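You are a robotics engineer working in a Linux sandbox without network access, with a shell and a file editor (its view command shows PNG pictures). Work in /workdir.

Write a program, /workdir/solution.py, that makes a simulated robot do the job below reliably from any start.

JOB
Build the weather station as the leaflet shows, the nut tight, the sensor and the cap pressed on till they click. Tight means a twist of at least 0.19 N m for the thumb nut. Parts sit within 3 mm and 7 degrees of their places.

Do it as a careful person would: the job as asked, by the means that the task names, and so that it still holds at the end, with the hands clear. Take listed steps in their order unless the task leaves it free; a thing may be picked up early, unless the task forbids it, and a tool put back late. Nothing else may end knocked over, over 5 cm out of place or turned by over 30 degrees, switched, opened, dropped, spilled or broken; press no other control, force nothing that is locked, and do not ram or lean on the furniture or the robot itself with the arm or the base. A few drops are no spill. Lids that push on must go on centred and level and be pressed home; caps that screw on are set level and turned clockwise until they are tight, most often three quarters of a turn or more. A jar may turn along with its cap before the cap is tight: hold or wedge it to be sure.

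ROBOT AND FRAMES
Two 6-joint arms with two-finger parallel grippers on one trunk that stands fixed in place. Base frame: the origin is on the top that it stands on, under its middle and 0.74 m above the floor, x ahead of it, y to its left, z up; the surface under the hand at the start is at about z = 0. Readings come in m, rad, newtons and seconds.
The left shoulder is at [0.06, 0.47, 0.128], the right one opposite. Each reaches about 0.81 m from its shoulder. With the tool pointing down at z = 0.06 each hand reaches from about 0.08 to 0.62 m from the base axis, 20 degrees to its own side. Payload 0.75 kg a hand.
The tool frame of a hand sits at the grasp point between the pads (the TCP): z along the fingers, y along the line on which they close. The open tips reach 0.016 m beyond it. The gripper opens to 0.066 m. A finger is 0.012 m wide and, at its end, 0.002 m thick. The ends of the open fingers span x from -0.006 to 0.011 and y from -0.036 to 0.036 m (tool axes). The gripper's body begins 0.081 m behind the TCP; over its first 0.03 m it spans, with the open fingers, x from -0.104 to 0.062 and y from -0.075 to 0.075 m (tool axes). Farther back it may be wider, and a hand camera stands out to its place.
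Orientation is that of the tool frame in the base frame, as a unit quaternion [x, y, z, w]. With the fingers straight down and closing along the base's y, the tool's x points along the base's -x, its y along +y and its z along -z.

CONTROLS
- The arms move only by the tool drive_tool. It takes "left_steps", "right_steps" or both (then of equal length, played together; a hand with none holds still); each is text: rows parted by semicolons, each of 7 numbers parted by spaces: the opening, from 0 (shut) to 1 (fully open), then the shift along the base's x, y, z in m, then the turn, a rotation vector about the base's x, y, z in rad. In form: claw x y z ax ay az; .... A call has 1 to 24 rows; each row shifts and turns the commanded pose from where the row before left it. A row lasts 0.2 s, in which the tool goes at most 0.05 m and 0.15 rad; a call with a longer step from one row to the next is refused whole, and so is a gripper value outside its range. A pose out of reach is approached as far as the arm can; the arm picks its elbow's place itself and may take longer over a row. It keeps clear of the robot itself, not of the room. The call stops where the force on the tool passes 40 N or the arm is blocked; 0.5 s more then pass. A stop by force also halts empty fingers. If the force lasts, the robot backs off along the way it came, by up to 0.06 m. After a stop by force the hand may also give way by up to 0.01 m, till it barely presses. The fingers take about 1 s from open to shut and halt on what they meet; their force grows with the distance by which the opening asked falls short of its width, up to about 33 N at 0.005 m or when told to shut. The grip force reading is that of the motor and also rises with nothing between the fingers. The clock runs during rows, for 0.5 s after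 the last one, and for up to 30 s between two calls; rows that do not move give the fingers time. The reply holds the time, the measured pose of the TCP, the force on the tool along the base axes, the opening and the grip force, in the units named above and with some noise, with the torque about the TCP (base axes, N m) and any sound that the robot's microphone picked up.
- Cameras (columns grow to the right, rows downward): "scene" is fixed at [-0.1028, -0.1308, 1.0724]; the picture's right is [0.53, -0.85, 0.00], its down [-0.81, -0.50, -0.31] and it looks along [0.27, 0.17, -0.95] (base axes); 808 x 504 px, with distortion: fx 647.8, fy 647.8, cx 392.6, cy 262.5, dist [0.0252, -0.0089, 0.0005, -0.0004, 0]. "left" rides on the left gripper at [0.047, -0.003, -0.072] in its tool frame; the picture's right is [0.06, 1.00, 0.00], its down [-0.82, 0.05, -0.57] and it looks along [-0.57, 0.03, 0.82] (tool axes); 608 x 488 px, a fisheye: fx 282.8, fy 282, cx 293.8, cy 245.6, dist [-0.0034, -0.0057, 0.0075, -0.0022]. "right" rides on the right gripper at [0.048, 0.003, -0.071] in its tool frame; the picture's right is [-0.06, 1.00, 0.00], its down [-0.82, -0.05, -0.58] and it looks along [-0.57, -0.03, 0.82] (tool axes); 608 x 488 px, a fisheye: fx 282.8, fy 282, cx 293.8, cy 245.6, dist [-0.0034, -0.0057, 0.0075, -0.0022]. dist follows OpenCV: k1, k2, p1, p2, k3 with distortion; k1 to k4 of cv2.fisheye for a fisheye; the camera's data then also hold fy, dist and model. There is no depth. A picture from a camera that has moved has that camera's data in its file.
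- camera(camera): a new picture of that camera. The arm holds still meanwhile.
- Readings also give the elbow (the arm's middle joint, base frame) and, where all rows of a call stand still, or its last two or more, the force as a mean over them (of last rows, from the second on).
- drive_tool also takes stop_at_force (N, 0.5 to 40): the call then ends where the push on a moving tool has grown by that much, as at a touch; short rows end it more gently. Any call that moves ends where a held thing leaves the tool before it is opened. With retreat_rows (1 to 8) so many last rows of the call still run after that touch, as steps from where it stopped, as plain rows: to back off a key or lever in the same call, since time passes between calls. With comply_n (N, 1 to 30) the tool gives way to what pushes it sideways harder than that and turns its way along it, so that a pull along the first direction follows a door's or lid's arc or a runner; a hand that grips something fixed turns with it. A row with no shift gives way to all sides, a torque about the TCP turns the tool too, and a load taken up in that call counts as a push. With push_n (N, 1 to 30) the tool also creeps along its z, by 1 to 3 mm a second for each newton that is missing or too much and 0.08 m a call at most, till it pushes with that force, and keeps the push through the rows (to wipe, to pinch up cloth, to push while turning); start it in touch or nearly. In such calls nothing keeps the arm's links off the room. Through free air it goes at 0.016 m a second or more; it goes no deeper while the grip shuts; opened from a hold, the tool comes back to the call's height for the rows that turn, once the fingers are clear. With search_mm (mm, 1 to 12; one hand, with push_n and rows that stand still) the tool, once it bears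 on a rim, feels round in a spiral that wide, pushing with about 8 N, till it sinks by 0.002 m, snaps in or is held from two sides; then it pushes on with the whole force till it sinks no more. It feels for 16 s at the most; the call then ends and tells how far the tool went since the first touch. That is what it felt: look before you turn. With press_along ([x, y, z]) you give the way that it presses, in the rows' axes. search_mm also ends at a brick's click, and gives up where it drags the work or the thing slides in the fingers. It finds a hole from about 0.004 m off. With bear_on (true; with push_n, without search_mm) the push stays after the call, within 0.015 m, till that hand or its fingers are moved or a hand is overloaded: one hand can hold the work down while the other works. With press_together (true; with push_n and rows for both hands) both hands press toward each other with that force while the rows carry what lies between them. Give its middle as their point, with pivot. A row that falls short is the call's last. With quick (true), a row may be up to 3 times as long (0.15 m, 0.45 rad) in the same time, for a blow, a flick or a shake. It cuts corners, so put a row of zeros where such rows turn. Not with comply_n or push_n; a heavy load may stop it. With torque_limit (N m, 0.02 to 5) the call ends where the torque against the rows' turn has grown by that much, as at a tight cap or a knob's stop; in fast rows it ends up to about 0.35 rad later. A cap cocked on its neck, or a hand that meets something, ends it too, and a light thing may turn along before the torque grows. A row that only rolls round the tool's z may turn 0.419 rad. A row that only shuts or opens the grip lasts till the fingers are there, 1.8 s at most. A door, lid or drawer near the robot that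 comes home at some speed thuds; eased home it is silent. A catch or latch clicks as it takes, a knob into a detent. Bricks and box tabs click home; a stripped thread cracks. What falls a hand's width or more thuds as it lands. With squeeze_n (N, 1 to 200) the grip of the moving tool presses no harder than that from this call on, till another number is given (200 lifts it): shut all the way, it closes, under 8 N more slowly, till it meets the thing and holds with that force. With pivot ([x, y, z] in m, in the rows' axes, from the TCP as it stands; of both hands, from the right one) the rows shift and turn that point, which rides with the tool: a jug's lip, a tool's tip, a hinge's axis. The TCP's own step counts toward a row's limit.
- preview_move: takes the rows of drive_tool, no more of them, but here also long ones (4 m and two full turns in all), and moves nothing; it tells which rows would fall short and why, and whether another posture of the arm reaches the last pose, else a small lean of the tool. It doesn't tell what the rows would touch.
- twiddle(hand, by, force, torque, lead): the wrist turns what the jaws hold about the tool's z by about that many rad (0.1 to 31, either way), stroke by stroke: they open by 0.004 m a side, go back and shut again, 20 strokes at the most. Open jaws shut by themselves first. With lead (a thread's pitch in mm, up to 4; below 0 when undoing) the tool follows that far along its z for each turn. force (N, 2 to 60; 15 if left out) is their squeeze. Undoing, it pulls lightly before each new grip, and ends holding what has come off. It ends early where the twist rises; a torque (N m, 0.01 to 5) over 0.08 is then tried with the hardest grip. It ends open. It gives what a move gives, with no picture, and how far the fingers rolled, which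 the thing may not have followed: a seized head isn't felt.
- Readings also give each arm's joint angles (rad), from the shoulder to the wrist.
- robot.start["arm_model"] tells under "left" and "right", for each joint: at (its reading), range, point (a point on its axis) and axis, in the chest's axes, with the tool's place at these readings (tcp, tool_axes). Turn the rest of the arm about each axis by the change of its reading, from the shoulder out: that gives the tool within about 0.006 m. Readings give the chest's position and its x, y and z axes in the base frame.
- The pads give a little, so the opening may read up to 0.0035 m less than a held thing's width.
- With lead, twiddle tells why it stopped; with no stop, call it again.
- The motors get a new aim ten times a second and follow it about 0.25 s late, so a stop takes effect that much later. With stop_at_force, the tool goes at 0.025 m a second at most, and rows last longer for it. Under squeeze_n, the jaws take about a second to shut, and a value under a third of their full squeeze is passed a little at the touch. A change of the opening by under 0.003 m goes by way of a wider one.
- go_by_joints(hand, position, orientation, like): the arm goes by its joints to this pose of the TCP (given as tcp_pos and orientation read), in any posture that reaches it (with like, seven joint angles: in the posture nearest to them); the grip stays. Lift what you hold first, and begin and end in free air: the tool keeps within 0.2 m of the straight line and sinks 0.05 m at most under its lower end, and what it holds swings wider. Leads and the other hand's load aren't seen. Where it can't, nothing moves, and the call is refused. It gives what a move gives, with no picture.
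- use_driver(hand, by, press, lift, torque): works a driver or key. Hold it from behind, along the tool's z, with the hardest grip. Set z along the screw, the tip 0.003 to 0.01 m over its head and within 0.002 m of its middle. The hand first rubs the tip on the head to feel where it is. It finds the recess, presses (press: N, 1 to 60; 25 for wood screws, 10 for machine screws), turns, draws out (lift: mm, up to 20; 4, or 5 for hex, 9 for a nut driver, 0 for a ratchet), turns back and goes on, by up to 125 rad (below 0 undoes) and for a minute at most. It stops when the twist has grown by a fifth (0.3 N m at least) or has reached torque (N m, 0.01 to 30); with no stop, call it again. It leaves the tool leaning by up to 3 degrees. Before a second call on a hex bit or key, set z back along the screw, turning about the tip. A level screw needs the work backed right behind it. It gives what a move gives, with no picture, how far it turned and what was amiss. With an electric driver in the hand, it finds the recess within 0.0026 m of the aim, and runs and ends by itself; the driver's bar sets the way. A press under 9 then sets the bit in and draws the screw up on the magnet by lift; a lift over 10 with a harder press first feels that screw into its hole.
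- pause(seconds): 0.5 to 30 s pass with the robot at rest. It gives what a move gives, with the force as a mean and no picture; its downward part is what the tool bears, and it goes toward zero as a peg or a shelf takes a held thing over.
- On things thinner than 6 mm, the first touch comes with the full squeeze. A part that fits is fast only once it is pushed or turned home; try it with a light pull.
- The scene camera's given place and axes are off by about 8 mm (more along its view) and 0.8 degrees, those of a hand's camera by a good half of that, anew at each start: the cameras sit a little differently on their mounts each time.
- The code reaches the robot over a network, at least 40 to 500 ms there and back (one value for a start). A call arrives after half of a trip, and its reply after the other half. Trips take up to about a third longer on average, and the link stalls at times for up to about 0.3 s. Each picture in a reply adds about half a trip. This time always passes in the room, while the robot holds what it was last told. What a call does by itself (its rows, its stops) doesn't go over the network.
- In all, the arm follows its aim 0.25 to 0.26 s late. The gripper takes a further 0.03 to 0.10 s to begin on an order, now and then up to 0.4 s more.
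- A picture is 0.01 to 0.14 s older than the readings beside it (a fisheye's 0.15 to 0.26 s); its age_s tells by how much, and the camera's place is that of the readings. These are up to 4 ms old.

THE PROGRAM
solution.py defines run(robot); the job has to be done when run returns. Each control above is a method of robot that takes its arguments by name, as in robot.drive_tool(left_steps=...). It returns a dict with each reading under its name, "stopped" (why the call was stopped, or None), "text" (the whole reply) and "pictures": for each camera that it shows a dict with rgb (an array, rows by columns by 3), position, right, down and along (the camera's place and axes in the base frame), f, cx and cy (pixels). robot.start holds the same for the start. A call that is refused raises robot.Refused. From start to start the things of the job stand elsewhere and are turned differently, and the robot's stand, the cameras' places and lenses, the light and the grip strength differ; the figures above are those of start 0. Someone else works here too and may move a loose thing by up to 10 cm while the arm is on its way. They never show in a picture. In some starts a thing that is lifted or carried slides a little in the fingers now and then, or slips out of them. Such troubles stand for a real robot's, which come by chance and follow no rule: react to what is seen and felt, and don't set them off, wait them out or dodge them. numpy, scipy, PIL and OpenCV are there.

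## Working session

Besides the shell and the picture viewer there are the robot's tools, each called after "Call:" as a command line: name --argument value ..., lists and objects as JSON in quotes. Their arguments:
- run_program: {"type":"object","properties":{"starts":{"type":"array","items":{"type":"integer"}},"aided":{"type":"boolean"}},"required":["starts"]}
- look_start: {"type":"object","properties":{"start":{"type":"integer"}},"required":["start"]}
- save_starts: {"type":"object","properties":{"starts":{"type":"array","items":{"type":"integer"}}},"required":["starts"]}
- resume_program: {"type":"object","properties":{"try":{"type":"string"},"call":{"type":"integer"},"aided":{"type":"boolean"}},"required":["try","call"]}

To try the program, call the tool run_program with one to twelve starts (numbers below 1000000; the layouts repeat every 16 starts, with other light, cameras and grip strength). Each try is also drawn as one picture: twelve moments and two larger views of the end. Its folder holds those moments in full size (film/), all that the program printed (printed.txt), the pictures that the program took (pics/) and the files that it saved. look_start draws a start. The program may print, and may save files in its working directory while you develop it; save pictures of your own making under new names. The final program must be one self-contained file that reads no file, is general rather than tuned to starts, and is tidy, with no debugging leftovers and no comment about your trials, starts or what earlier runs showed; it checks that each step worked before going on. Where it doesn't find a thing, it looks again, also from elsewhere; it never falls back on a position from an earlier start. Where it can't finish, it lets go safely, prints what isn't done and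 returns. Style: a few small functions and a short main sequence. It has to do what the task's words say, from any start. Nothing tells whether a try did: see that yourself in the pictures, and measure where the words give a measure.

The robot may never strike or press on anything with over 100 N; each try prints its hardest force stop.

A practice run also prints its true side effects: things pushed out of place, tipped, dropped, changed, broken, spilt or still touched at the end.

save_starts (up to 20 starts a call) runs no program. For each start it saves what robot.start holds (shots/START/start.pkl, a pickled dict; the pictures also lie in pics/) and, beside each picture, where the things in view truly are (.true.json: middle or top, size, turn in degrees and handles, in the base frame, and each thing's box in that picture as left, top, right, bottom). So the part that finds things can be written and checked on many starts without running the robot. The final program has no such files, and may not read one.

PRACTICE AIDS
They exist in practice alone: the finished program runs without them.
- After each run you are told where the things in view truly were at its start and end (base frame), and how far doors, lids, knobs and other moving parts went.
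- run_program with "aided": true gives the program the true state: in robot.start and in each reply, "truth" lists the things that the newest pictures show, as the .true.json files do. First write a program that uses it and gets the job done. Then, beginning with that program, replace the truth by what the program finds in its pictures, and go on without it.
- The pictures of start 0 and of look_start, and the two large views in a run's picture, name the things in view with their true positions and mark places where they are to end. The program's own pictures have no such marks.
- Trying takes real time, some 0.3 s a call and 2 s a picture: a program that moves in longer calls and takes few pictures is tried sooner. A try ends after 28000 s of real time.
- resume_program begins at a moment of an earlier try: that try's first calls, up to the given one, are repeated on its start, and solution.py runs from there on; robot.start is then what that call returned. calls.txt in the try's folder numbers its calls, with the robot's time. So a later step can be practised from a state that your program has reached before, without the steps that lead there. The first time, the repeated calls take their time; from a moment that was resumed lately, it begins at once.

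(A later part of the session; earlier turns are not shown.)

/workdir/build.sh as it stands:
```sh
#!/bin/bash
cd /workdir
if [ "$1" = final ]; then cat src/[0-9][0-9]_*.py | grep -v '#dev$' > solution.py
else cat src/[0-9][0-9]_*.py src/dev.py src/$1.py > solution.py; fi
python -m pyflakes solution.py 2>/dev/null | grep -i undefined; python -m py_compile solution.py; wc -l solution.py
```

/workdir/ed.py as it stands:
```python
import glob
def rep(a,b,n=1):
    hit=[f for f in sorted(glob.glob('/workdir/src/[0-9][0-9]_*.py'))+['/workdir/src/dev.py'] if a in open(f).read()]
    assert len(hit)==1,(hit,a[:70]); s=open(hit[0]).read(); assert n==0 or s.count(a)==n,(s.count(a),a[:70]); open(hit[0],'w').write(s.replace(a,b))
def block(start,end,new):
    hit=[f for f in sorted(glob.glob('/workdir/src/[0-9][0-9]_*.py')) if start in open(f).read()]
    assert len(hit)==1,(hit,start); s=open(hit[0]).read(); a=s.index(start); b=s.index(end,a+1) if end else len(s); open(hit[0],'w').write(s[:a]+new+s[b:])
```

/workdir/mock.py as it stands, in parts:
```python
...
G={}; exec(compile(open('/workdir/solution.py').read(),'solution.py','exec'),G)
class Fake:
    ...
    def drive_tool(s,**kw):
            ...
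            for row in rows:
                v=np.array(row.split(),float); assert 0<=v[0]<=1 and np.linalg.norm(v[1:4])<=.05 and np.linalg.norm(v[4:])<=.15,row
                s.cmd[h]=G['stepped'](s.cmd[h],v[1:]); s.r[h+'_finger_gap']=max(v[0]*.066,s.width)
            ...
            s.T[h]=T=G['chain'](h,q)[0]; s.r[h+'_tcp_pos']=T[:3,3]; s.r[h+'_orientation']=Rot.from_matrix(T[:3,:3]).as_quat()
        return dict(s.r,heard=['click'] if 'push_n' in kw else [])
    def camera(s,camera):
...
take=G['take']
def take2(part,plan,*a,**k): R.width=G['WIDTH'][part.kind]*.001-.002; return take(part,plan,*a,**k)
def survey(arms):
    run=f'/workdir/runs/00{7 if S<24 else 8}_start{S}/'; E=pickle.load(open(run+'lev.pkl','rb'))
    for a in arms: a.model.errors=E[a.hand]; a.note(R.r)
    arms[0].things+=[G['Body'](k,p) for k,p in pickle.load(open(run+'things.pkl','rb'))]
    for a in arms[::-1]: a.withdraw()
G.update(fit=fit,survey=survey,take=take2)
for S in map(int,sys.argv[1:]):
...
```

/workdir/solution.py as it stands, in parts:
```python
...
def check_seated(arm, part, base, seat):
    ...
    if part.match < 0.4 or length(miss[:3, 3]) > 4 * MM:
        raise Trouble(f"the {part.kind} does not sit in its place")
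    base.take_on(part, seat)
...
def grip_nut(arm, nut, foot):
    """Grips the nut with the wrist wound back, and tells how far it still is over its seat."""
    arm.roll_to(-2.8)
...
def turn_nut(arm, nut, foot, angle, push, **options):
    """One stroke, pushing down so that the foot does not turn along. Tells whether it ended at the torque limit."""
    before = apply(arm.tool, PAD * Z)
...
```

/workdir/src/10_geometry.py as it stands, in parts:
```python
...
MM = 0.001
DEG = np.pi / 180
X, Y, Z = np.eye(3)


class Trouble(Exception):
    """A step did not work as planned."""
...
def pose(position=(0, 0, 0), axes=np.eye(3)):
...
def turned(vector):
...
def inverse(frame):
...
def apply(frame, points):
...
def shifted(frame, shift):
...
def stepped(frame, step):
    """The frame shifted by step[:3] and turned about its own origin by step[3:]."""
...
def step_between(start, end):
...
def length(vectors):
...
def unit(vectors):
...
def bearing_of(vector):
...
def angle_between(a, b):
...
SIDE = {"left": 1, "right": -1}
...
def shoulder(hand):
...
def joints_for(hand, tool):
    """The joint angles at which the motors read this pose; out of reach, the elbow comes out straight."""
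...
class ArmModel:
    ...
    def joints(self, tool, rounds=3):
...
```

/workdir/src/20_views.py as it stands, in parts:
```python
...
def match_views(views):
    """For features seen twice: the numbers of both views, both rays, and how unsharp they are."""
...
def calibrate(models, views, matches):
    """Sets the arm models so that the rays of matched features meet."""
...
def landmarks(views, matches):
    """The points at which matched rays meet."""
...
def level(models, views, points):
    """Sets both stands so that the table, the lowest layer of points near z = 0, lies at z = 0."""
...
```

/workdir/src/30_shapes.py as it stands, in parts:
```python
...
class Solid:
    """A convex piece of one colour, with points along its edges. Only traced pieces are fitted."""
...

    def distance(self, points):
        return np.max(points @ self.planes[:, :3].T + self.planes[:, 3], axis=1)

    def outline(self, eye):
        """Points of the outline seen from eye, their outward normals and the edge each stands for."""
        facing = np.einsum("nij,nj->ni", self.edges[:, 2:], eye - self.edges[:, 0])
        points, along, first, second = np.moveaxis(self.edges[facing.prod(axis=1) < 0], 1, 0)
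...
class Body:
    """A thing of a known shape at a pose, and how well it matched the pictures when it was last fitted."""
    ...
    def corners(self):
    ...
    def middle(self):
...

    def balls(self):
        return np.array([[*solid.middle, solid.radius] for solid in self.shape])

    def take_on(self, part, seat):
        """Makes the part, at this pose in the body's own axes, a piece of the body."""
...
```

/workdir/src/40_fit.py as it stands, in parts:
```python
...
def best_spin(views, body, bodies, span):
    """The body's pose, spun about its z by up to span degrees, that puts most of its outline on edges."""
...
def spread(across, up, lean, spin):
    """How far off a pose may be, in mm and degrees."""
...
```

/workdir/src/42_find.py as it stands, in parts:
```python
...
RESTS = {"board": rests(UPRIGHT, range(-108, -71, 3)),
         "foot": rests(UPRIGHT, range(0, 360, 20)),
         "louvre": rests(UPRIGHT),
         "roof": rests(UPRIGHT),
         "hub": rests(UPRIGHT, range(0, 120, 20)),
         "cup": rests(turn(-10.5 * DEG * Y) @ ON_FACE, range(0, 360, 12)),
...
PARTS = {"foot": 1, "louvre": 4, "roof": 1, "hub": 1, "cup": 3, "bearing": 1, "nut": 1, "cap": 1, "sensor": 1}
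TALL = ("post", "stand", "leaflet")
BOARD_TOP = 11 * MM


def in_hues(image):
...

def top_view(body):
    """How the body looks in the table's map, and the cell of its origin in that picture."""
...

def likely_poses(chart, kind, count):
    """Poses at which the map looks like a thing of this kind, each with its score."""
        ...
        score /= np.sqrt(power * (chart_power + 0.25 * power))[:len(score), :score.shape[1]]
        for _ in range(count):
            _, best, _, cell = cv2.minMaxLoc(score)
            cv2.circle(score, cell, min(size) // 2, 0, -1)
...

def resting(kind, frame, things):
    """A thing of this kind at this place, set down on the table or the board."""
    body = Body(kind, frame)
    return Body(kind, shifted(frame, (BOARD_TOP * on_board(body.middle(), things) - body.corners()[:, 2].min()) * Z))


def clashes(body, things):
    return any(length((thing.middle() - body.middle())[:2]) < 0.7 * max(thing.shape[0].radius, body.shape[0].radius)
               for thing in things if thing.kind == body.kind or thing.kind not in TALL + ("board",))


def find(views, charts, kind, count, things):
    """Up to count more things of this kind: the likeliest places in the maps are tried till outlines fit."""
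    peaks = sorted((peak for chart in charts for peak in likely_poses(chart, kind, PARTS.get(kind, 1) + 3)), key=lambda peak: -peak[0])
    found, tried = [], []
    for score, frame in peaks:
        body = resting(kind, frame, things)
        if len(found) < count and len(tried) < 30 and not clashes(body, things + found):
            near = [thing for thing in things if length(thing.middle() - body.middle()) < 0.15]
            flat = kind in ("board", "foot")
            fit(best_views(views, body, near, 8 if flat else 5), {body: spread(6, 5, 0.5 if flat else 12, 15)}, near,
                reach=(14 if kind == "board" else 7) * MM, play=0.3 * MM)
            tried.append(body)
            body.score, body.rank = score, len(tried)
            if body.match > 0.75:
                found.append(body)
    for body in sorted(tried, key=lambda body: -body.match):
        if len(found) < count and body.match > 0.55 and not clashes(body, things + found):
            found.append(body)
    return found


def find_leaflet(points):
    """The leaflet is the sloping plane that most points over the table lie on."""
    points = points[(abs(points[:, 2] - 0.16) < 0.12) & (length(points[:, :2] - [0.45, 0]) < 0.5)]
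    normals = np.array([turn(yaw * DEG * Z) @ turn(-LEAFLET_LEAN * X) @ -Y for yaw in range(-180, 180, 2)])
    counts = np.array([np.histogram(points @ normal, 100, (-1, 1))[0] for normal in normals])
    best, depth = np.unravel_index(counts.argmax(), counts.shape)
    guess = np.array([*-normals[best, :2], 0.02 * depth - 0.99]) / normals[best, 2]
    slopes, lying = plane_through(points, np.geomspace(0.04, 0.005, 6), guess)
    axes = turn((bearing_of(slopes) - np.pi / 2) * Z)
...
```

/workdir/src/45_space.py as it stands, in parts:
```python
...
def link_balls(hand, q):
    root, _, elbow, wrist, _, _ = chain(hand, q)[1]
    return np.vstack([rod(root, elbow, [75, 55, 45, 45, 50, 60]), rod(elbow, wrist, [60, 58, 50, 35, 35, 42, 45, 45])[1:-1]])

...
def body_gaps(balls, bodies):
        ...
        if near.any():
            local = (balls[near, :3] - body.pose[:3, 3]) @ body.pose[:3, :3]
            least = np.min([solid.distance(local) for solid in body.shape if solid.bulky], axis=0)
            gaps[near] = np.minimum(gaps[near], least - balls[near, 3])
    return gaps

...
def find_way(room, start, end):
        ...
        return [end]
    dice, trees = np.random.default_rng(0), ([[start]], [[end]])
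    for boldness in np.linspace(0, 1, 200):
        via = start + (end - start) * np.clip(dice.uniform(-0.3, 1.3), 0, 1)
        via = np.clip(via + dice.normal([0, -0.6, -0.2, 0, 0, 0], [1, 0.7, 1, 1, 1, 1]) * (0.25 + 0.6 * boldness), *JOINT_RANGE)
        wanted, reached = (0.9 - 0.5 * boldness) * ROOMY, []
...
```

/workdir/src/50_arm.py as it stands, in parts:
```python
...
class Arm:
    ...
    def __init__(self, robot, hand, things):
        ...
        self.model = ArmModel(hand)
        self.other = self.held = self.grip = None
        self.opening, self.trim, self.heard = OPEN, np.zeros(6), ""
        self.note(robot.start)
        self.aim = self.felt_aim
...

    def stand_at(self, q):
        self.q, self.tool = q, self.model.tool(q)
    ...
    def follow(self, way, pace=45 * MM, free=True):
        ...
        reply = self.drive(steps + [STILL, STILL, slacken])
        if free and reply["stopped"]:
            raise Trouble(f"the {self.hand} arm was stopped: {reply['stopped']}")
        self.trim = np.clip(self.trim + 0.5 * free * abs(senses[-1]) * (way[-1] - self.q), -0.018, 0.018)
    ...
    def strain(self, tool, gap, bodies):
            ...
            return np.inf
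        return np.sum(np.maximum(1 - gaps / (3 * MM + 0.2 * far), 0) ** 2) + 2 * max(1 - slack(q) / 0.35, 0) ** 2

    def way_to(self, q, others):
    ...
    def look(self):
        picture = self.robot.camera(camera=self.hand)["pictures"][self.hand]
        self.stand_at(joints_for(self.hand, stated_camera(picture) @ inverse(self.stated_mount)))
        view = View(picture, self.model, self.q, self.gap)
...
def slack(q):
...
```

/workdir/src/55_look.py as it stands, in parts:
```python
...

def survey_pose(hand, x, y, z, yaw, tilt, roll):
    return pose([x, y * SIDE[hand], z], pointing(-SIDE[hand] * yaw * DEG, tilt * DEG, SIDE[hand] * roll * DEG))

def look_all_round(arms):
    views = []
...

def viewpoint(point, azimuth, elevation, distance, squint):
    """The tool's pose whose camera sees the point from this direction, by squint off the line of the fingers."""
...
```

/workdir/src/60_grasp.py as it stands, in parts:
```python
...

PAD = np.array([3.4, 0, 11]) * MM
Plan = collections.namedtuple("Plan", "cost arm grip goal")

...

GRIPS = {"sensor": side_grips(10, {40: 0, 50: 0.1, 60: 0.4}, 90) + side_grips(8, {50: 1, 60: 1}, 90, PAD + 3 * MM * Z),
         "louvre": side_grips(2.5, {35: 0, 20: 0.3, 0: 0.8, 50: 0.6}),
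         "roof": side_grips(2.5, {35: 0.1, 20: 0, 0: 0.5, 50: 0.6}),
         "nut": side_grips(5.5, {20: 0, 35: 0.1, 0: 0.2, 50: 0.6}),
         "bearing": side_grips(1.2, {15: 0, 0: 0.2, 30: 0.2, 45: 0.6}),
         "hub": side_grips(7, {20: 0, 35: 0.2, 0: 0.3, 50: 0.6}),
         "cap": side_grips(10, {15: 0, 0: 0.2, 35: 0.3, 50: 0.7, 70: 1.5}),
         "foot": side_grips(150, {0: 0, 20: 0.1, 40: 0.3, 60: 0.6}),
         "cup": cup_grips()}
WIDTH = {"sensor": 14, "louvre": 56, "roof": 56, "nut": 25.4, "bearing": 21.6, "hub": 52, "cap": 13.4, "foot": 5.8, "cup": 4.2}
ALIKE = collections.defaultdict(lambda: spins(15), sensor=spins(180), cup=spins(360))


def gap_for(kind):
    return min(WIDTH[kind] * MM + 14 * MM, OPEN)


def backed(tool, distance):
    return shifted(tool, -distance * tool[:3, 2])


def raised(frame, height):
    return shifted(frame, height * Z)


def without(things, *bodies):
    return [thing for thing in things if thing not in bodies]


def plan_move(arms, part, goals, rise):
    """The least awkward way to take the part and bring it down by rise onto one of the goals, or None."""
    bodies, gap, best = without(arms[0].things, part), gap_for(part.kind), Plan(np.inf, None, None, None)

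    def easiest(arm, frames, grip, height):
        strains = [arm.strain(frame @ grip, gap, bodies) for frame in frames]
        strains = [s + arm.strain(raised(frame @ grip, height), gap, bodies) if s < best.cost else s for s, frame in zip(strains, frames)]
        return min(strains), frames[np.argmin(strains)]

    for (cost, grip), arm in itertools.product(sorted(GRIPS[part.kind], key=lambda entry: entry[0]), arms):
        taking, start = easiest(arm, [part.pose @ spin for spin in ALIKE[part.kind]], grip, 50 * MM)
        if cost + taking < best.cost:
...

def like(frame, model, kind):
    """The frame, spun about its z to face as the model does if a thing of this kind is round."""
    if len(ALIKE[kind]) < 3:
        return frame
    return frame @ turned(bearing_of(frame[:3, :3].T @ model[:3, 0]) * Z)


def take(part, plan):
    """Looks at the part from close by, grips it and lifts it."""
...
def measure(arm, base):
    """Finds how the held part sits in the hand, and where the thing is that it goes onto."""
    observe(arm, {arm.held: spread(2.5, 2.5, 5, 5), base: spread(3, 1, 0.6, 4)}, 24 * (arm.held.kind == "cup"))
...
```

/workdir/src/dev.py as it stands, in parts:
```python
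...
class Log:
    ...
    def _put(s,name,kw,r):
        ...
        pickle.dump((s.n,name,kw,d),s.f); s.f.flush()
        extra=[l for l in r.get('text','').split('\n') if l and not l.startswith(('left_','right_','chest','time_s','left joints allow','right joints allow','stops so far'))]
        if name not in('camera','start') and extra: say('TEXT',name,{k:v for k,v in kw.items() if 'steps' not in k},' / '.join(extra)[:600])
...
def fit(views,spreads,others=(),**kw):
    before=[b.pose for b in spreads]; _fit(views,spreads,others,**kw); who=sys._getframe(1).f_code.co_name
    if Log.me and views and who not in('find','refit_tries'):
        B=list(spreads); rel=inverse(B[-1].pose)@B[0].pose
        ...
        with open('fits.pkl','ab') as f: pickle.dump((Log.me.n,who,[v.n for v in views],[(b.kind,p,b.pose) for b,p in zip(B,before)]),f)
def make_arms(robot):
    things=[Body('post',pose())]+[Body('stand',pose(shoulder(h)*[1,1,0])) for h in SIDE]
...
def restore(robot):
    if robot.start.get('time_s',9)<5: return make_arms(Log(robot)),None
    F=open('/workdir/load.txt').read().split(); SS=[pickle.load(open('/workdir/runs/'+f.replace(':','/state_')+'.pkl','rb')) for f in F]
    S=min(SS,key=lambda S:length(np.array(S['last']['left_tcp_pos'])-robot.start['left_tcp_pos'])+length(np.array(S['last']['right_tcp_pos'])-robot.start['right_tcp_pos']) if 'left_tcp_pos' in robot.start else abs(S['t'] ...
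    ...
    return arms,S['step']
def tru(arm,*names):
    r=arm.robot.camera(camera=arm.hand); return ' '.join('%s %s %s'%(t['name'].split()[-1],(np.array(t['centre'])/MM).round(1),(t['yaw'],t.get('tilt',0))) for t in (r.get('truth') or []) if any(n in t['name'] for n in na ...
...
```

```bash
cd /workdir && cp -r src src_bak1 && cat > /tmp/e.py <<'E'
import sys; sys.path.insert(0,'/workdir')
from ed import *
rep('''X, Y, Z = np.eye(3)
''','''X, Y, Z = np.eye(3)
DICE = np.random.default_rng(0)
''')
rep("dice, trees = np.random.default_rng(0), ([[start]], [[end]])","trees = [[start]], [[end]]")
rep("dice.uniform(-0.3","DICE.uniform(-0.3"); rep("dice.normal([0","DICE.normal([0")
rep("[75, 55, 45, 45, 50, 60]","[110, 65, 45, 45, 50, 60]")
rep('''    def balls(self):
        return np.array([[*solid''','''    def distance(self, points):
        local = apply(inverse(self.pose), points)
        return np.min([solid.distance(local) for solid in self.shape if solid.bulky], axis=0)

    def balls(self):
        return np.array([[*solid''')
rep('''            local = (balls[near, :3] - body.pose[:3, 3]) @ body.pose[:3, :3]
            least = np.min([solid.distance(local) for solid in body.shape if solid.bulky], axis=0)
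            gaps[near] = np.minimum(gaps[near], least - balls[near, 3])
''','''            gaps[near] = np.minimum(gaps[near], body.distance(balls[near, :3]) - balls[near, 3])
''')
rep('''BOARD_TOP = 11 * MM
''','''BOARD_TOP = 11 * MM
NOWHERE = pose([9, 9, 0])
''')
rep('''def top_view(body):''','''def without(things, *bodies):
    return [thing for thing in things if thing not in bodies]


def lost(things):
    return [thing for thing in things if thing.pose is NOWHERE]


def top_view(body):''')
rep('''def likely_poses(chart, kind, count):''','''def likely_poses(chart, kind):''')
rep('''        for _ in range(count):
            _, best, _, cell''','''        for _ in range(PARTS.get(kind, 1) + 3):
            _, best, _, cell''')
block('def resting(kind','def find_leaflet','''def resting(kind, frame, things):
    """The pose of a thing of this kind at this place, set down on the table or the board."""
    body = Body(kind, frame)
    return shifted(frame, (BOARD_TOP * on_board(body.middle(), things) - body.corners()[:, 2].min()) * Z)


def clashes(body, things):
    return any(length((thing.middle() - body.middle())[:2]) < 0.7 * max(thing.shape[0].radius, body.shape[0].radius)
               for thing in of_kind(things, *PARTS))


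def refit(views, body, others):
    """Fits the body, near its pose, in the views that show it best, and tells how well it matches."""
    near = [thing for thing in others if length(thing.middle() - body.middle()) < 0.2]
    flat = body.kind in ("board", "foot")
    fit(best_views(views, body, near, 8 if flat else 5), {body: spread(6, 5, 0.5 if flat else 12, 15)}, near,
        reach=(14 if body.kind == "board" else 7) * MM, play=0.3 * MM)
    return body.match


def find(views, charts, body, others):
    """Tries the places where the maps look most like the lost body till its outline fits."""
    peaks = sorted((peak for chart in charts for peak in likely_poses(chart, body.kind)), key=lambda peak: -peak[0])
    tried = [(0.55, NOWHERE)]
    for _, frame in peaks:
        body.pose = resting(body.kind, frame, others)
        if len(tried) < 30 and tried[-1][0] < 0.75 and not clashes(body, others):
            tried.append((refit(views, body, others), body.pose))
    body.match, body.pose = max(tried, key=lambda entry: entry[0])


def take_stock(views, things):
    """Keeps the parts that are still where they were, and looks for the others."""
    for part in without(of_kind(things, *PARTS), *lost(things)):
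        if refit(views, part, without(things, part)) < 0.55:
            part.pose = NOWHERE
    for kinds in (["board"], PARTS):
        if sought := lost(of_kind(things, *kinds)):
            charts = table_maps(views, things)
            for body in sought:
                find(views, charts, body, without(things, body))


''')
rep('''        self.other = self.held = self.grip = None
        self.opening, self.trim, self.heard = OPEN, np.zeros(6), ""
''','''        self.other = self.held = self.grip = self.taken_from = None
        self.opening, self.trim, self.heard, self.whim = OPEN, np.zeros(6), "", 0
''')
rep('''    def stand_at(self, q):''','''    def clicked(self):
        return self.heard.rfind("snap") > self.heard.rfind("pop")

    def stand_at(self, q):''')
rep('''        if free and reply["stopped"]:
            raise Trouble(f"the {self.hand} arm was stopped: {reply['stopped']}")''','''        if free and (reply["stopped"] or "robot's body" in reply["text"]):
            raise Trouble(reply["stopped"] or f"the {self.hand} arm came too close to the robot")''')
rep('''+ 2 * max(1 - slack(q) / 0.35, 0) ** 2
''','''+ 2 * max(1 - slack(q) / 0.35, 0) ** 2 + self.whim * DICE.random()
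''')
rep('''        picture = self.robot.camera(camera=self.hand)["pictures"][self.hand]
''','''        reply = self.robot.camera(camera=self.hand)
        picture, self.heard = reply["pictures"][self.hand], self.heard + (reply.get("heard") or "")
''')
block('def look_all_round','def viewpoint','''def withdraw_both(arms):
    for arm in sorted(arms, key=lambda arm: -arm.tool[1, 3] * SIDE[arm.hand]):
        arm.withdraw()


def look_all_round(arms, stray):
    """Views of the whole table, from places that lie by about stray off the usual ones."""
    views = []
    withdraw_both(arms)
    for arm, row in itertools.product(arms, SURVEY):
        tool = stepped(survey_pose(arm.hand, *row), DICE.normal(0, stray, 6) * [1, 1, 0.3, 3, 3, 6])
        q = arm.model.joints(tool)
        if slack(q) > -0.1 and arm.room(q) > 10 * MM:
            arm.travel(tool)
            views.append(arm.look())
    return views


def get_bearings(arms, views):
    """Calibrates the arms, and puts the leaflet in the place of the unseen room."""
    things, models, matches = arms[0].things, [arm.model for arm in arms], match_views(views)
    if calibrate(models, views, matches) > 0.002:
        raise Trouble("the cameras could not be calibrated")
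    level(models, views, landmarks(views, matches))
    things[:] = without(things, *of_kind(things, "unseen")) + [find_leaflet(landmarks(views, matches))]
    for arm in arms:
        arm.stand_at(arm.q)


def survey(arms):
    """Finds all that is on the table; for what it misses it looks once more, from other places."""
    things = arms[0].things
    for _ in range(2):
        first = bool(of_kind(things, "unseen"))
        views = look_all_round(arms, 0 if first else 25 * MM)
        if first:
            get_bearings(arms, views)
        take_stock(views, things)
        say("stock", *[f"{b.kind} {b.match:.2f} {(b.pose[:3, 3] / MM).round()}" for b in of_kind(things, "board", *PARTS)])  #dev
        if not lost(things):
            break
    for rotor in of_kind(things, "rotor"):
        rotor.pose[:2, 3] = the(things, "foot").pose[:2, 3]


def the(things, kind):
    thing = of_kind(things, kind)[0]
    if thing.pose is NOWHERE:
        raise Trouble(f"the {kind} is nowhere to be seen")
    return thing


''')
open('/workdir/src/55_look.py','a').write('''

def look_at(arms, points, elevation):
    for arm in arms:
        watch(arm, points, [arm.tool], elevation)


def observe(arm, base, spreads=(), spin=24):
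    """Fits the base and these other things in new pictures of both hands, over a wider range if need be."""
    spreads = {**dict(spreads), base: STEADY}
    views, priors, others = [arm.other.look(), arm.look()], {body: body.pose for body in spreads}, without(arm.things, *spreads)
    for widening in (1, 3):
        fit(views, {body: widening * spreads[body] for body in spreads}, others)
        if base.kind == "rotor":
            base.pose = best_spin(views, base, arm.things, spin)
            fit(views, spreads, others, reach=1.5 * MM)
        missing = [body.kind for body in spreads if body.match < 0.5 - 0.03 * widening]
        if not missing:
            return views
        for body in spreads:
            body.pose = priors[body]
    raise Trouble(f"the {missing[0]} is not where it should be")
''')
rep('''def survey_pose(''','''STEADY = spread(3, 1, 0.6, 4)


def survey_pose(''')
s=open('/workdir/src/55_look.py').read().replace(''')]


STEADY''',''')]
STEADY''');open('/workdir/src/55_look.py','w').write(s)
block('GRIPS = {"sensor"',None,'''GRIPS = {"sensor": side_grips(10, {40: 0, 50: 0.1, 60: 0.4}, 90) + side_grips(8, {50: 1, 60: 1}, 90, PAD + 3 * MM * Z),
         "louvre": side_grips(2.5, {35: 0, 20: 0.3, 50: 0.6, 0: 0.8}),
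         "roof": side_grips(2.5, {20: 0, 35: 0.1, 0: 0.5, 50: 0.6}),
         "nut": side_grips(5.5, {20: 0, 35: 0.1, 0: 0.2, 50: 0.6}),
         "bearing": side_grips(1.2, {15: 0, 0: 0.2, 30: 0.2, 45: 0.6}),
         "hub": side_grips(7, {20: 0, 35: 0.2, 0: 0.3, 50: 0.6}),
         "cap": side_grips(10, {15: 0, 0: 0.2, 35: 0.3, 50: 0.7, 70: 1.5}),
         "cup": cup_grips(),
         "foot": side_grips(150, {20: 0, 0: 0.1, 40: 0.2, 60: 0.6}),
         "rotor": side_grips(10, {0: 0, 15: 1}, pad=PAD * Z)}
WIDTH = {"sensor": 14, "louvre": 56, "roof": 56, "nut": 25.4, "bearing": 21.6, "hub": 52, "cap": 13.4, "cup": 4.2,
         "foot": 5.8, "rotor": 52}
ALIKE = collections.defaultdict(lambda: spins(15), sensor=spins(180), cup=spins(360))
LIFT = 45 * MM


def gap_for(kind):
    return min(WIDTH[kind] * MM + 14 * MM, OPEN)


def grips(arm, kind):
    return max(WIDTH[kind] - 5, 1.5) < arm.gap / MM < WIDTH[kind] + 2


def backed(tool, distance):
    return shifted(tool, -distance * tool[:3, 2])


def raised(frame, height):
    return shifted(frame, height * Z)


def over(tool):
    """The pose from which a hand comes in to grip."""
    return raised(backed(tool, 25 * MM), 50 * MM)


def cheapest(plans):
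    return min(plans, key=lambda plan: plan.cost, default=Plan())


def plan_move(arms, part, goals, rise):
    """The least awkward way to take the part and bring it down by rise onto one of the goals."""
    bodies, gap, best = without(arms[0].things, part), gap_for(part.kind), Plan()
    starts, goals = ([frame @ spin for frame in frames for spin in ALIKE[part.kind]] for frames in ([part.pose], goals))

    def easiest(arm, frames, grip, above):
        strains = [arm.strain(frame @ grip, gap, bodies) for frame in frames]
        strains = [s + arm.strain(above(frame @ grip), gap, bodies) if s < best.cost else s for s, frame in zip(strains, frames)]
        return min(strains), frames[np.argmin(strains)]

    for (cost, grip), arm in itertools.product(GRIPS[part.kind], arms):
        taking, start = easiest(arm, starts, grip, over)
        if cost + taking < best.cost:
            putting, goal = easiest(arm, goals, grip, lambda tool: raised(tool, rise))
            spin = inverse(part.pose) @ start
            best = cheapest([best, Plan(cost + taking + putting, arm, part, spin @ grip, goal @ inverse(spin))])
    return best


def way_of(start, goal, lift):
    """The poses on a straight way between two, lifted."""
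    return [stepped(raised(start, lift), share * step_between(start, goal)) for share in np.linspace(0, 1, 8)]


def plan_shift(arms, body, goals, lift):
    """The least awkward way to shift and turn the body, upright, to one of the goals, which come with their costs."""
    things, gap, best = arms[0].things, gap_for(body.kind), Plan()
    for (cost, grip), spin, arm in itertools.product(GRIPS[body.kind], spins(15), arms):
        tool = body.pose @ spin @ grip
        cost += arm.strain(tool, gap, things) + arm.strain(over(tool), gap, things)
        for worth, goal in goals:
            if cost + worth < best.cost:
                tools = [frame @ spin @ grip for frame in way_of(body.pose, goal, lift)]
                if abs(np.diff([joints_for(arm.hand, tool) for tool in tools], axis=0)).max() < 0.6:
                    strain = max(arm.strain(tool, gap, without(things, body)) for tool in tools + [backed(tools[-1], LIFT - lift)])
                    best = cheapest([best, Plan(cost + worth + strain, arm, body, spin @ grip, goal)])
    return best


def take(plan):
    """Comes in on the part, looking at it twice, and grips it."""
    _, arm, part, grip, _ = plan
    say("plan", part.kind, arm.hand, float(plan.cost), float(np.arccos(-grip[2, 2]) / DEG), arm.model.joints(part.pose @ grip), arm.model.joints(plan.goal @ grip))  #dev
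    arm.opening, views = gap_for(part.kind), []
    arm.claim([part.pose @ grip, over(part.pose @ grip)])
    arm.travel(over(part.pose @ grip))
    for distance in (35 * MM, 22 * MM):
        views.append(arm.look())
        fit(views, {part: spread(3, 1, 2, 6)}, without(arm.things, part))
        if part.match < 0.45:
            raise Trouble(f"the {part.kind} is no longer where it was")
        arm.slide(backed(part.pose @ grip, distance))
    arm.slide(backed(part.pose @ grip, MM))
    arm.settle(part.pose @ grip, 1.2 * MM, 1.2 * MM, PAD)
    arm.open_to(0)
    say("gap", arm.gap / MM, WIDTH[part.kind])  #dev
    if not grips(arm, part.kind):
        raise Trouble(f"the fingers missed the {part.kind}")
    arm.held, arm.grip, arm.taken_from = part, inverse(arm.tool) @ part.pose, part.pose
    arm.grip[:3, 3] -= apply(arm.grip @ grip, PAD)[1] * Y


def let_go(arm):
    """Takes the load off the fingers, opens them and draws the hand back."""
    arm.press(-1)
    arm.held = None
    arm.open_to(arm.gap + 15 * MM)
    arm.slide(backed(arm.tool, LIFT))


def set_down(arm, goal):
    for height in (4 * MM, -MM):
        arm.slide(raised(goal @ inverse(arm.grip), height), pace=5 * MM, free=False)
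    let_go(arm)


def shift(plan, lift):
    take(plan)
    arm = plan.arm
    tools = [frame @ inverse(arm.grip) for frame in way_of(plan.part.pose, plan.goal, lift)]
    arm.claim(tools)
    arm.slide(*tools, pace=20 * MM)
    if lift:
        set_down(arm, plan.goal)
    else:
        let_go(arm)


def crowding(spots, things):
    """For each spot on the table, how close a thing set down there would be to the others."""
    gaps = np.array([thing.distance(spots) for thing in things]) - 50 * MM
    return np.sum(np.where(gaps < 8 * MM, np.inf, 3 * np.maximum(1 - gaps / 0.08, 0) ** 2), axis=0)


def lay_out(arms, part):
    """Sets an awkwardly placed part down in the open, the right way up."""
    others = without(arms[0].things, part)
    spots = np.array([(x, y, 0) for x in np.arange(0.15, 0.4, 0.05) for y in np.r_[-0.3:-0.1:0.05, 0.15:0.35:0.05]])
    goals = [resting(part.kind, pose(spot, RESTS[part.kind][0]), others) for spot in spots[crowding(spots, others) < 2]]
    plan = plan_move(arms, part, goals, LIFT) if goals else Plan()
    if plan.arm:
        take(plan)
        plan.arm.slide(raised(plan.arm.tool, LIFT))
        plan.arm.travel(raised(plan.goal @ plan.grip, LIFT))
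        set_down(plan.arm, plan.goal)


def free_hand(arm):
    """Puts back what the hand still holds, unless that is already in its place, and opens it."""
    if arm.held and not grips(arm, arm.held.kind):
        arm.held = None
    if arm.held and arm.taken_from is not None:
        goal, arm.taken_from = arm.taken_from, None
        arm.slide(raised(arm.tool, 15 * MM), free=False)
        arm.travel(raised(goal @ inverse(arm.grip), LIFT))
        set_down(arm, goal)
    elif arm.opening == 0:
        let_go(arm)
''')
rep('''Plan = collections.namedtuple("Plan", "cost arm grip goal")''','''Plan = collections.namedtuple("Plan", "cost arm part grip goal", defaults=(np.inf, None, None, None, None))''')
E
python /tmp/e.py
cat > src/70_build.py <<'E'


# ---------------------------------------------------------------- putting a part in its place

# Where a kind of part goes: onto which base, into which seats in the base's axes, how far over a seat it first
# meets the base, how hard it is pushed home (N) and how far from its seat it may then be seen.
Place = collections.namedtuple("Place", "kind base seats depth pushes leeway", defaults=((3,), 2.7 * MM))
HOVER = 20 * MM


def plan_for(arms, place, parts=None):
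    goals = [place.base.pose @ seat for seat in place.seats]
    return cheapest(plan_move(arms, part, goals, place.depth + HOVER) for part in parts or of_kind(arms[0].things, place.kind))


def measure(arm, base):
    """Finds how the held part sits in the hand, and where the thing is that it goes onto."""
    if not grips(arm, arm.held.kind):
        raise Trouble(f"the {arm.held.kind} has slipped")
    observe(arm, base, {arm.held: spread(2.5, 2.5, 5, 5)})
    arm.grip = inverse(arm.tool) @ arm.held.pose


def insert(arm, base, seat, depth):
    """Lowers the held part into its seat; where it meets an edge, it lifts a little and aims anew."""
    part = arm.held
    nose = min(solid.corners[:, 2].min() for solid in part.shape) * Z

    def tool_at(height):
        return like(base.pose @ raised(seat, height), part.pose, part.kind) @ inverse(arm.grip)

    def height_now():
        return (inverse(base.pose @ seat) @ part.pose)[2, 3]

    def sinks_to(height):
        arm.slide(tool_at(height), pace=4 * MM, free=False)
        say("dip", height / MM, (apply(inverse(base.pose @ seat) @ part.pose, nose) - nose) / MM, arm.force)  #dev
        return height_now() < height + 3.5 * MM

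    for _ in range(12):
        measure(arm, base)
        height = min(height_now(), depth)
        if height < depth - 3 * MM:
            arm.taken_from = None
            if height < 4.5 * MM:
                return
        arm.slide(tool_at(height + 7 * MM))
        measure(arm, base)
        arm.settle(tool_at(height + 3.5 * MM), 0.5 * MM, 1.5 * MM, apply(arm.grip, nose))
        for stop in np.linspace(height - 5 * MM, -2 * MM, 2 + int(height / (14 * MM))):
            if not any(sinks_to(stop) for _ in range(3)) or not grips(arm, part.kind):
                break
    raise Trouble(f"the {part.kind} does not go into its place")


def sits(arm, part, place, seat):
    """Whether both hands' pictures show the part in this seat. If it is not even near, it counts as lost."""
    base = place.base
    part.pose = like(base.pose @ seat, part.pose, part.kind)
    views = observe(arm, base)
    part.pose = like(base.pose @ seat, part.pose, part.kind)
    fit(views, {part: spread(2, 4, 5, 5), base: STEADY}, without(arm.things, part, base))
    miss = inverse(base.pose @ seat) @ part.pose
    say("seated", part.kind, miss[:3, 3] / MM, angle_between(miss[:3, 2], Z) / DEG)  #dev
    if part.match < 0.5 or miss[2, 3] < -place.leeway:
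        part.pose = NOWHERE
    return part.pose is not NOWHERE and length(miss[:3, 3]) < place.leeway and angle_between(miss[:3, 2], Z) < 12 * DEG


def over_seats(parts, place):
    return [part for part in parts if any(length((inverse(place.base.pose @ seat) @ part.pose)[:2, 3]) < 6 * MM for seat in place.seats)]


def bring(arms, place):
    """Takes a part and holds it over its seat, with the other hand looking on. One stuck there is taken first."""
    parts = of_kind(arms[0].things, place.kind)
    stuck = over_seats(parts, place)
    plan = plan_for(arms, place, stuck)
    if not plan.arm:
        for part in without(parts, *stuck, *lost(parts))[:1]:
            lay_out(arms, part)
        raise Trouble(f"no {place.kind} lay where a hand could bring it to its place")
    arm, seat = plan.arm, inverse(place.base.pose) @ plan.goal
    tools = [raised(plan.goal @ plan.grip, height) for height in np.linspace(place.depth + HOVER, 0, 3)]
    take(plan)
    if not stuck:
        arm.slide(raised(arm.tool, LIFT))
        arm.travel(tools[0])
    mouth = plan.goal[:3, 3] + (place.depth + plan.part.corners()[:, 2].min() - plan.part.pose[2, 3]) * Z
    watch(arm, mouth + np.outer([1, 12], MM * Z), tools + [backed(tools[-1], LIFT)], (40 if place.kind == "cup" else 20) * DEG)
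    return arm, seat


def put_on(arms, place):
    """Gets a part into its place and makes sure that it sits there. One that went astray may be there already."""
    parts = of_kind(arms[0].things, place.kind)
    for part, seat in itertools.product(over_seats(parts, place) + lost(parts), place.seats):
        look_at(arms, Body(part.kind, place.base.pose @ seat).corners()[::8], 25 * DEG)
        if sits(arms[0], part, place, seat):
            return part
    arm, seat = bring(arms, place)
    part = arm.held
    insert(arm, place.base, seat, place.depth)
    for force in place.pushes:
        if not arm.clicked():
            arm.press(force)
    let_go(arm)
    if not sits(arm, part, place, seat):
        raise Trouble(f"the {part.kind} does not sit in its place")
    return part


def join(arms, base, part):
    """From now on the part counts as a piece of the base."""
    base.take_on(part, inverse(base.pose) @ part.pose)
    arms[0].things.remove(part)
    for arm in arms:
        arm.heard = ""


def make_handy(arms, place, spots, lift):
    """Shifts and turns the base where that makes the place much easier to reach. The spots come with their costs."""
    base, now = place.base, place.base.pose

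    def cost_at(frame):
        base.pose = frame
        cost, base.pose = min(plan_for(arms, place).cost, 20), now
        return cost + 0.2 * length(step_between(now, frame)[3:])

    (here, _), (there, spot) = spots[0], min(spots, key=lambda entry: entry[0])
    staying = here + cost_at(now) - 1.5
    if staying < there + 1:
        return False
    goals = sorted(((there + cost_at(goal), goal) for goal in pose(spot) @ np.array(spins(15))), key=lambda entry: entry[0])
    plan = plan_shift(arms, base, [entry for entry in goals if entry[0] < staying], lift)
    say("handy", base.kind, float(here), float(staying), float(there), spot / MM, float(goals[0][0]), float(plan.cost))  #dev
    if plan.arm:
        shift(plan, lift)
    return plan.arm is not None


def press_till_click(arms, part, base):
    """Presses on the part's top with the edge of the shut fingertips."""
    def tool_at(axes, height):
        top = apply(part.pose, (20 * MM + height) * Z)
        return pose(top + MM * unit((base.pose[:3, 3] - top) * (X + Y)) - axes @ FINGERTIP, axes)

    choices = [(arm, pointing(yaw * DEG, tilt * DEG)) for arm in arms for yaw in range(0, 360, 15) for tilt in (30, 40, 50)]
    arm, axes = min(choices, key=lambda choice: choice[0].strain(tool_at(choice[1], 0), 0, without(arms[0].things, part)))
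    arm.opening, tools = 0, [tool_at(axes, height) for height in (10 * MM, 30 * MM, 0)]
    arm.travel(backed(tools[0], 25 * MM))
    watch(arm, part.corners(), tools, 20 * DEG)
    for force in (16, 20, 24, 28):
        arm.slide(tool_at(axes, 8 * MM), free=False)
        observe(arm, base, {part: STEADY})
        arm.settle(tool_at(axes, 2.5 * MM), 0.8 * MM, 1.5 * MM, FINGERTIP)
        arm.slide(tool_at(axes, -4 * MM), pace=4 * MM, free=False)
        say("touch", apply(inverse(part.pose) @ arm.tool, FINGERTIP) / MM, arm.force)  #dev
        arm.press(force)
        say("press", force, apply(inverse(part.pose) @ arm.tool, FINGERTIP) / MM, arm.force, arm.heard)  #dev
        arm.press(-1)
        if arm.clicked():
            break
    arm.slide(backed(tools[0], 25 * MM))
    observe(arm, base, {part: STEADY})


# ---------------------------------------------------------------- the thumb nut

NUT_SEAT, TIGHT = 124 * MM, 0.3
NUT_GRIP = side_grips(4, {0: 0}, pad=PAD * [0.3, 0, 1])[0][1]


def grip_nut(arm, nut, foot):
    """Grips the nut with the wrist wound back, and tells how far it still is over its seat."""
    arm.roll_to(-2.8)
    observe(arm, foot, {nut: spread(4, 1, 1, 1)})
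    arm.settle(like(pose(nut.pose[:3, 3]), arm.tool @ inverse(NUT_GRIP), "nut") @ NUT_GRIP, MM, 1.5 * MM, PAD * Z)
    arm.open_to(0)
    if not grips(arm, "nut"):
        raise Trouble("the fingers missed the nut")
    return (inverse(foot.pose) @ nut.pose)[2, 3] - NUT_SEAT


def turn_nut(arm, nut, foot, angle, push, **options):
    """One stroke, pushing down so that the foot does not turn along. Tells whether it ended at the torque limit."""
    before = apply(arm.tool, PAD * Z)
    arm.press(push)
    stopped = arm.roll_to(arm.q[5] + angle, 0.1 + angle / 28, **options)["stopped"]
    show(arm, foot, "roll")  #dev
    arm.press(-1)
    for body in (nut, foot):
        body.pose = shifted(body.pose, (apply(arm.tool, PAD * Z) - before) * (X + Y))
    arm.open_to(gap_for("nut"))
    arm.slide(raised(arm.tool, 9 * MM), free=False)
    return "torque" in (stopped or "")


def tighten(arms, nut, foot):
    """Runs the nut down in long, light strokes, and turns on in short ones till it resists with the torque TIGHT."""
    arm = min(arms, key=lambda arm: length(shoulder(arm.hand) - nut.pose[:3, 3]))
    tools = [arm.model.tool(np.r_[arm.model.joints(nut.pose @ NUT_GRIP)[:5], roll]) for roll in np.linspace(-2.8, 2.8, 15)]
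    arm.opening = gap_for("nut")
    arm.travel(raised(tools[0], 55 * MM))
    watch(arm, nut.corners()[::8], tools, 5 * DEG)
    arm.slide(raised(tools[0], 6 * MM))
    for stroke in range(24):
        if grip_nut(arm, nut, foot) > 0.9 * MM:
            turn_nut(arm, nut, foot, 5.6, 3 + stroke / 5, torque_limit=0.2)
        elif turn_nut(arm, nut, foot, 1.1, 17, torque_limit=TIGHT):
            grip_nut(arm, nut, foot)
            turn_nut(arm, nut, foot, 0.35, 17)  # The wrist springs back after a stop, so the last stroke has none.
            arm.slide(raised(arm.tool, 55 * MM))
            return
    raise Trouble("the nut does not get tight")
E
cat > src/80_steps.py <<'E'


# ---------------------------------------------------------------- the leaflet's steps

MAST_TOP = 172
WORKPLACE = np.array([0.215, 0.03, 0])
SLOT = pose(np.array([0, -18.9, 19.5]) * MM)
SOCKETS = [spin @ pose(np.array([17, 0, 27.8]) * MM) for spin in spins(120)]


def on_mast(arms, kind, height, **options):
    return Place(kind, the(arms[0].things, "foot"), [pose(height * MM * Z)], (MAST_TOP - height) * MM, **options)


def stand_foot(arms, place):
    """Stands the foot where both hands reach it well, turned so that the sensor can go in."""
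    spots = np.array([place.base.pose[:3, 3] * (X + Y), *itertools.product(np.r_[0.17:0.3:0.01], np.r_[-0.12:0.16:0.01], [0])])
    costs = length((spots - WORKPLACE) / [0.04, 0.06, 1]) ** 2 + crowding(spots, without(arms[0].things, place.base))
    make_handy(arms, place, list(zip(costs, spots)), LIFT - 10 * MM)


def mount_sensor(arms):
    place = Place("sensor", the(arms[0].things, "foot"), [SLOT], 5.5 * MM, (8,))
    if not over_seats(of_kind(arms[0].things, "sensor"), place):
        stand_foot(arms, place)
        save(arms, "foot")  #dev
    sensor = put_on(arms, place)
    save(arms, "slot")  #dev
    if not arms[0].clicked():
        press_till_click(arms, sensor, place.base)
    if not arms[0].clicked():
        raise Trouble("the sensor has not clicked")
    join(arms, place.base, sensor)


def stack(arms, kind, height):
    place = on_mast(arms, kind, height)
    join(arms, place.base, put_on(arms, place))


def mount_nut(arms):
    place = on_mast(arms, "nut", 131.5, leeway=9 * MM)
    nut = put_on(arms, place)
    save(arms, "thread")  #dev
    tighten(arms, nut, place.base)
    join(arms, place.base, nut)


def mount_hub(arms):
    put_on(arms, on_mast(arms, "hub", 140.7)).kind = "rotor"


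def mount_cap(arms):
    place = Place("cap", the(arms[0].things, "rotor"), [pose(23.4 * MM * Z)], 7.9 * MM, (7, 13, 20), 2.2 * MM)
    cap = put_on(arms, place)
    if not arms[0].clicked():
        raise Trouble("the cap has not clicked")
    join(arms, place.base, cap)


def mount_cup(arms):
    rotor = the(arms[0].things, "rotor")
    place = Place("cup", rotor, [seat for seat in SOCKETS if rotor.distance(apply(rotor.pose, seat[None, :3, 3])) > 0], 14.6 * MM)
    for _ in range(3):
        look_at(arms, apply(rotor.pose, np.array(SOCKETS)[:, :3, 3] + 8 * MM * Z), 40 * DEG)
        observe(arms[0], rotor, spin=180)
        if not make_handy(arms, place, [(0, rotor.pose[:3, 3])], 0):
            break
    join(arms, rotor, put_on(arms, place))


STEPS = [("the sensor", mount_sensor),
         *[(f"louvre {k + 1}", stack, "louvre", 44.2 + 16 * k) for k in range(4)],
         ("the roof", stack, "roof", 108.2),
         ("the nut", mount_nut),
         ("the bearing", stack, "bearing", 138),
         ("the hub", mount_hub),
         ("the cap", mount_cap),
         *[(f"cup {k + 1}", mount_cup) for k in range(3)]]
TRIES = 6


def make_arms(robot):
    things = [Body("unseen", pose()), Body("post", pose()), *[Body("stand", pose(shoulder(hand) * (X + Y))) for hand in SIDE],
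              Body("board", NOWHERE), *[Body(kind, NOWHERE) for kind in PARTS for _ in range(PARTS[kind])]]
    left, right = arms = [Arm(robot, hand, things) for hand in SIDE]
    left.other, right.other = right, left
    return arms


def succeeds(arms, step, *arguments):
    """Carries out a step. After trouble it frees the hands, looks round and tries again in another way."""
    for failures in range(TRIES):
        try:
            for arm in arms:
                arm.whim = 0.5 * failures
                free_hand(arm)
            if failures:
                survey(arms)
            step(arms, *arguments)
            return True
        except (Trouble, arms[0].robot.Refused) as trouble:
            print(f"Trouble: {trouble}"[:150])
            say("TROUBLE", trouble, [f.name for f in traceback.extract_tb(trouble.__traceback__)])  #dev
            save(arms, f"t{Log.me.n}")  #dev
    return False
E
cat > src/90_main.py <<'E'


def run(robot):
    arms, steps = make_arms(robot), list(STEPS)
    if succeeds(arms, survey):
        while steps and succeeds(arms, *steps[0][1:]):
            steps.pop(0)
    succeeds(arms, withdraw_both)
    print(f"Not done: {', '.join(step[0] for step in steps)}." if steps else "The weather station is built.")
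E
cat > src/f.py <<'E'
def run(robot):
    arms,k=restore(robot); steps=list(STEPS); fresh=k is None
    try:
        if not fresh and Log.me.trouble: succeeds(arms,survey)
        if not fresh or succeeds(arms,survey):
            del steps[:k or 0]
            while steps:
                Log.me.k=k=len(STEPS)-len(steps); say('STEP',steps[0][0]); save(arms,k)
                if k==STOP or not succeeds(arms,*steps[0][1:]): break
                steps.pop(0)
        if k!=STOP: succeeds(arms,withdraw_both)
    except Exception: say(traceback.format_exc()); print(traceback.format_exc()[-600:])
    print('left',len(steps),'t=%.0f cpu=%.0f'%(Log.me.t,time.process_time()))
STOP=99
E
python - <<'E'
import sys; sys.path.insert(0,'/workdir')
from ed import *
rep('''PAD = np.array([3.4, 0, 11]) * MM
''','''PAD, FINGERTIP = np.array([3.4, 0, 11]) * MM, np.array([8.5, 0, 15.3]) * MM
''')
rep('''def take(plan):''','''def like(frame, model, kind):
    """The frame, spun about its z to face as the model does if a thing of this kind is round."""
    if len(ALIKE[kind]) < 3:
        return frame
    return frame @ turned(bearing_of(frame[:3, :3].T @ model[:3, 0]) * Z)


def take(plan):''')
s=open('/workdir/src/dev.py').read()
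a=s.index('def make_arms'); b=s.index('def tru(')
s=s[:a]+'''def save(arms,name):
    arms[0].drive([STILL]); th=arms[0].things; st=dict(Log.me.start); st['pictures']={k:{a:b for a,b in p.items() if a!='rgb'} for k,p in st['pictures'].items()}
    pickle.dump(dict(step=Log.me.k,name=str(name),n=Log.me.n,t=Log.me.t,start=st,last=Log.me.last,arms=[dict(aim=a.aim,opening=a.opening,grip=a.grip,taken_from=a.taken_from,trim=a.trim,heard=a.heard) for a in arms],errors=[a.model.errors for a in arms],held=[th.index(a.held) if a.held else None for a in arms],
        things=[(b.kind,b.pose,[(s.colour,s.corners,s.traced) for s in b.shape]) for b in th]),open(f'state_{name}.pkl','wb')); say('SAVE',name,'t=%.0f cpu=%.0f'%(Log.me.t,time.process_time()))
def load_things(S): return [Body(k,NOWHERE if p[0,3]>5 else p,[Solid(c,P/MM,t) for c,P,t in e]) for k,p,e in S['things']]
def restore(robot):
    if robot.start.get('time_s',9)<5: return make_arms(Log(robot)),None
    F=open('/workdir/load.txt').read().split(); SS=[pickle.load(open('/workdir/runs/'+f.replace(':','/state_')+'.pkl','rb')) for f in F]; now=robot.start
    S=min(SS,key=lambda S:abs(S['t']-now['time_s'])+sum(length(np.array(S['last'][h+'_tcp_pos'])-now[h+'_tcp_pos']) for h in SIDE)*1e3)
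    log=Log(robot,S['n']); log.start=S['start']; log.last=now; log.k=S['step']; log.trouble=S['name'][0]=='t' and S['name'][1].isdigit()
    arms=make_arms(log); say('resumed',F[[s is S for s in SS].index(True)],*[(np.array(now[h+'_tcp_pos'])-S['last'][h+'_tcp_pos'])/MM for h in SIDE]); th=arms[0].things; th[:]=load_things(S)
    for a,e,h,d in zip(arms,S['errors'],S['held'],S['arms']):
        a.model.errors=e; a.__dict__.update(d); a.held=None if h is None else th[h]; a.note(now)
    return arms,S['step']
'''+s[b:]
s=s.replace("    me=None\n","    me=None; k=0\n").replace("'stops so far'))]","'stops so far','truth'))]").replace("('find','refit_tries')","('refit',)")
open('/workdir/src/dev.py','w').write(s)
s=open('/workdir/mock.py').read()
s=s.replace("np.linalg.norm(v[4:])<=.15,row","np.linalg.norm(v[4:])<=(.15 if v[1:4].any() else .419),row").replace("return dict(s.r,heard=['click'] if 'push_n' in kw else [])","F=[f.name for f in traceback.extract_stack()]; return dict(s.r,heard='snap' if 'press' in F and ('press_till_click' in F or 'mount_cap' in F) else None,stopped='torque' if kw.get('torque_limit',0)>.25 else None)")
s=s.replace("def take2(part,plan,*a,**k): R.width=G['WIDTH'][part.kind]*.001-.002; return take(part,plan,*a,**k)","def take2(plan): R.width=G['WIDTH'][plan.part.kind]*.001-.001; print(plan.part.kind[:3],plan.arm.hand[0],'%.1f'%plan.cost,end=', '); return take(plan)\ngn=G['grip_nut']\ndef grip_nut(arm,nut,foot): gn(arm,nut,foot); nut.pose=foot.pose@G['pose']([0,0,.124]); return 0")
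s=s.replace("def survey(arms):\n","def survey(arms):\n    if not G['of_kind'](arms[0].things,'unseen'): return G['look_all_round'](arms,.025)\n").replace("arms[0].things+=[G","arms[0].things[:]=arms[0].things[1:4]+[G").replace("G.update(fit=fit,","G.update(grip_nut=grip_nut,best_spin=lambda v,b,*a:b.pose,fit=fit,")
open('/workdir/mock.py','w').write(s)
E
./build.sh f; export OMP_NUM_THREADS=1; time python mock.py 17
```

```text
1765 solution.py
-- 17 sen r 0.6, lou l 0.3, lou l 0.0, lou l 0.0, lou l 0.0, roo l 0.1, nut l 0.0, bea r 0.0, hub r 0.0, cap l 0.0, cup r 1.2, cup l 2.4, cup r 3.3, left 0 t=0 cpu=13
calls 469 rows 2735 cpu 13
real	0m13.632s
user	0m13.383s
sys	0m0.091s
```

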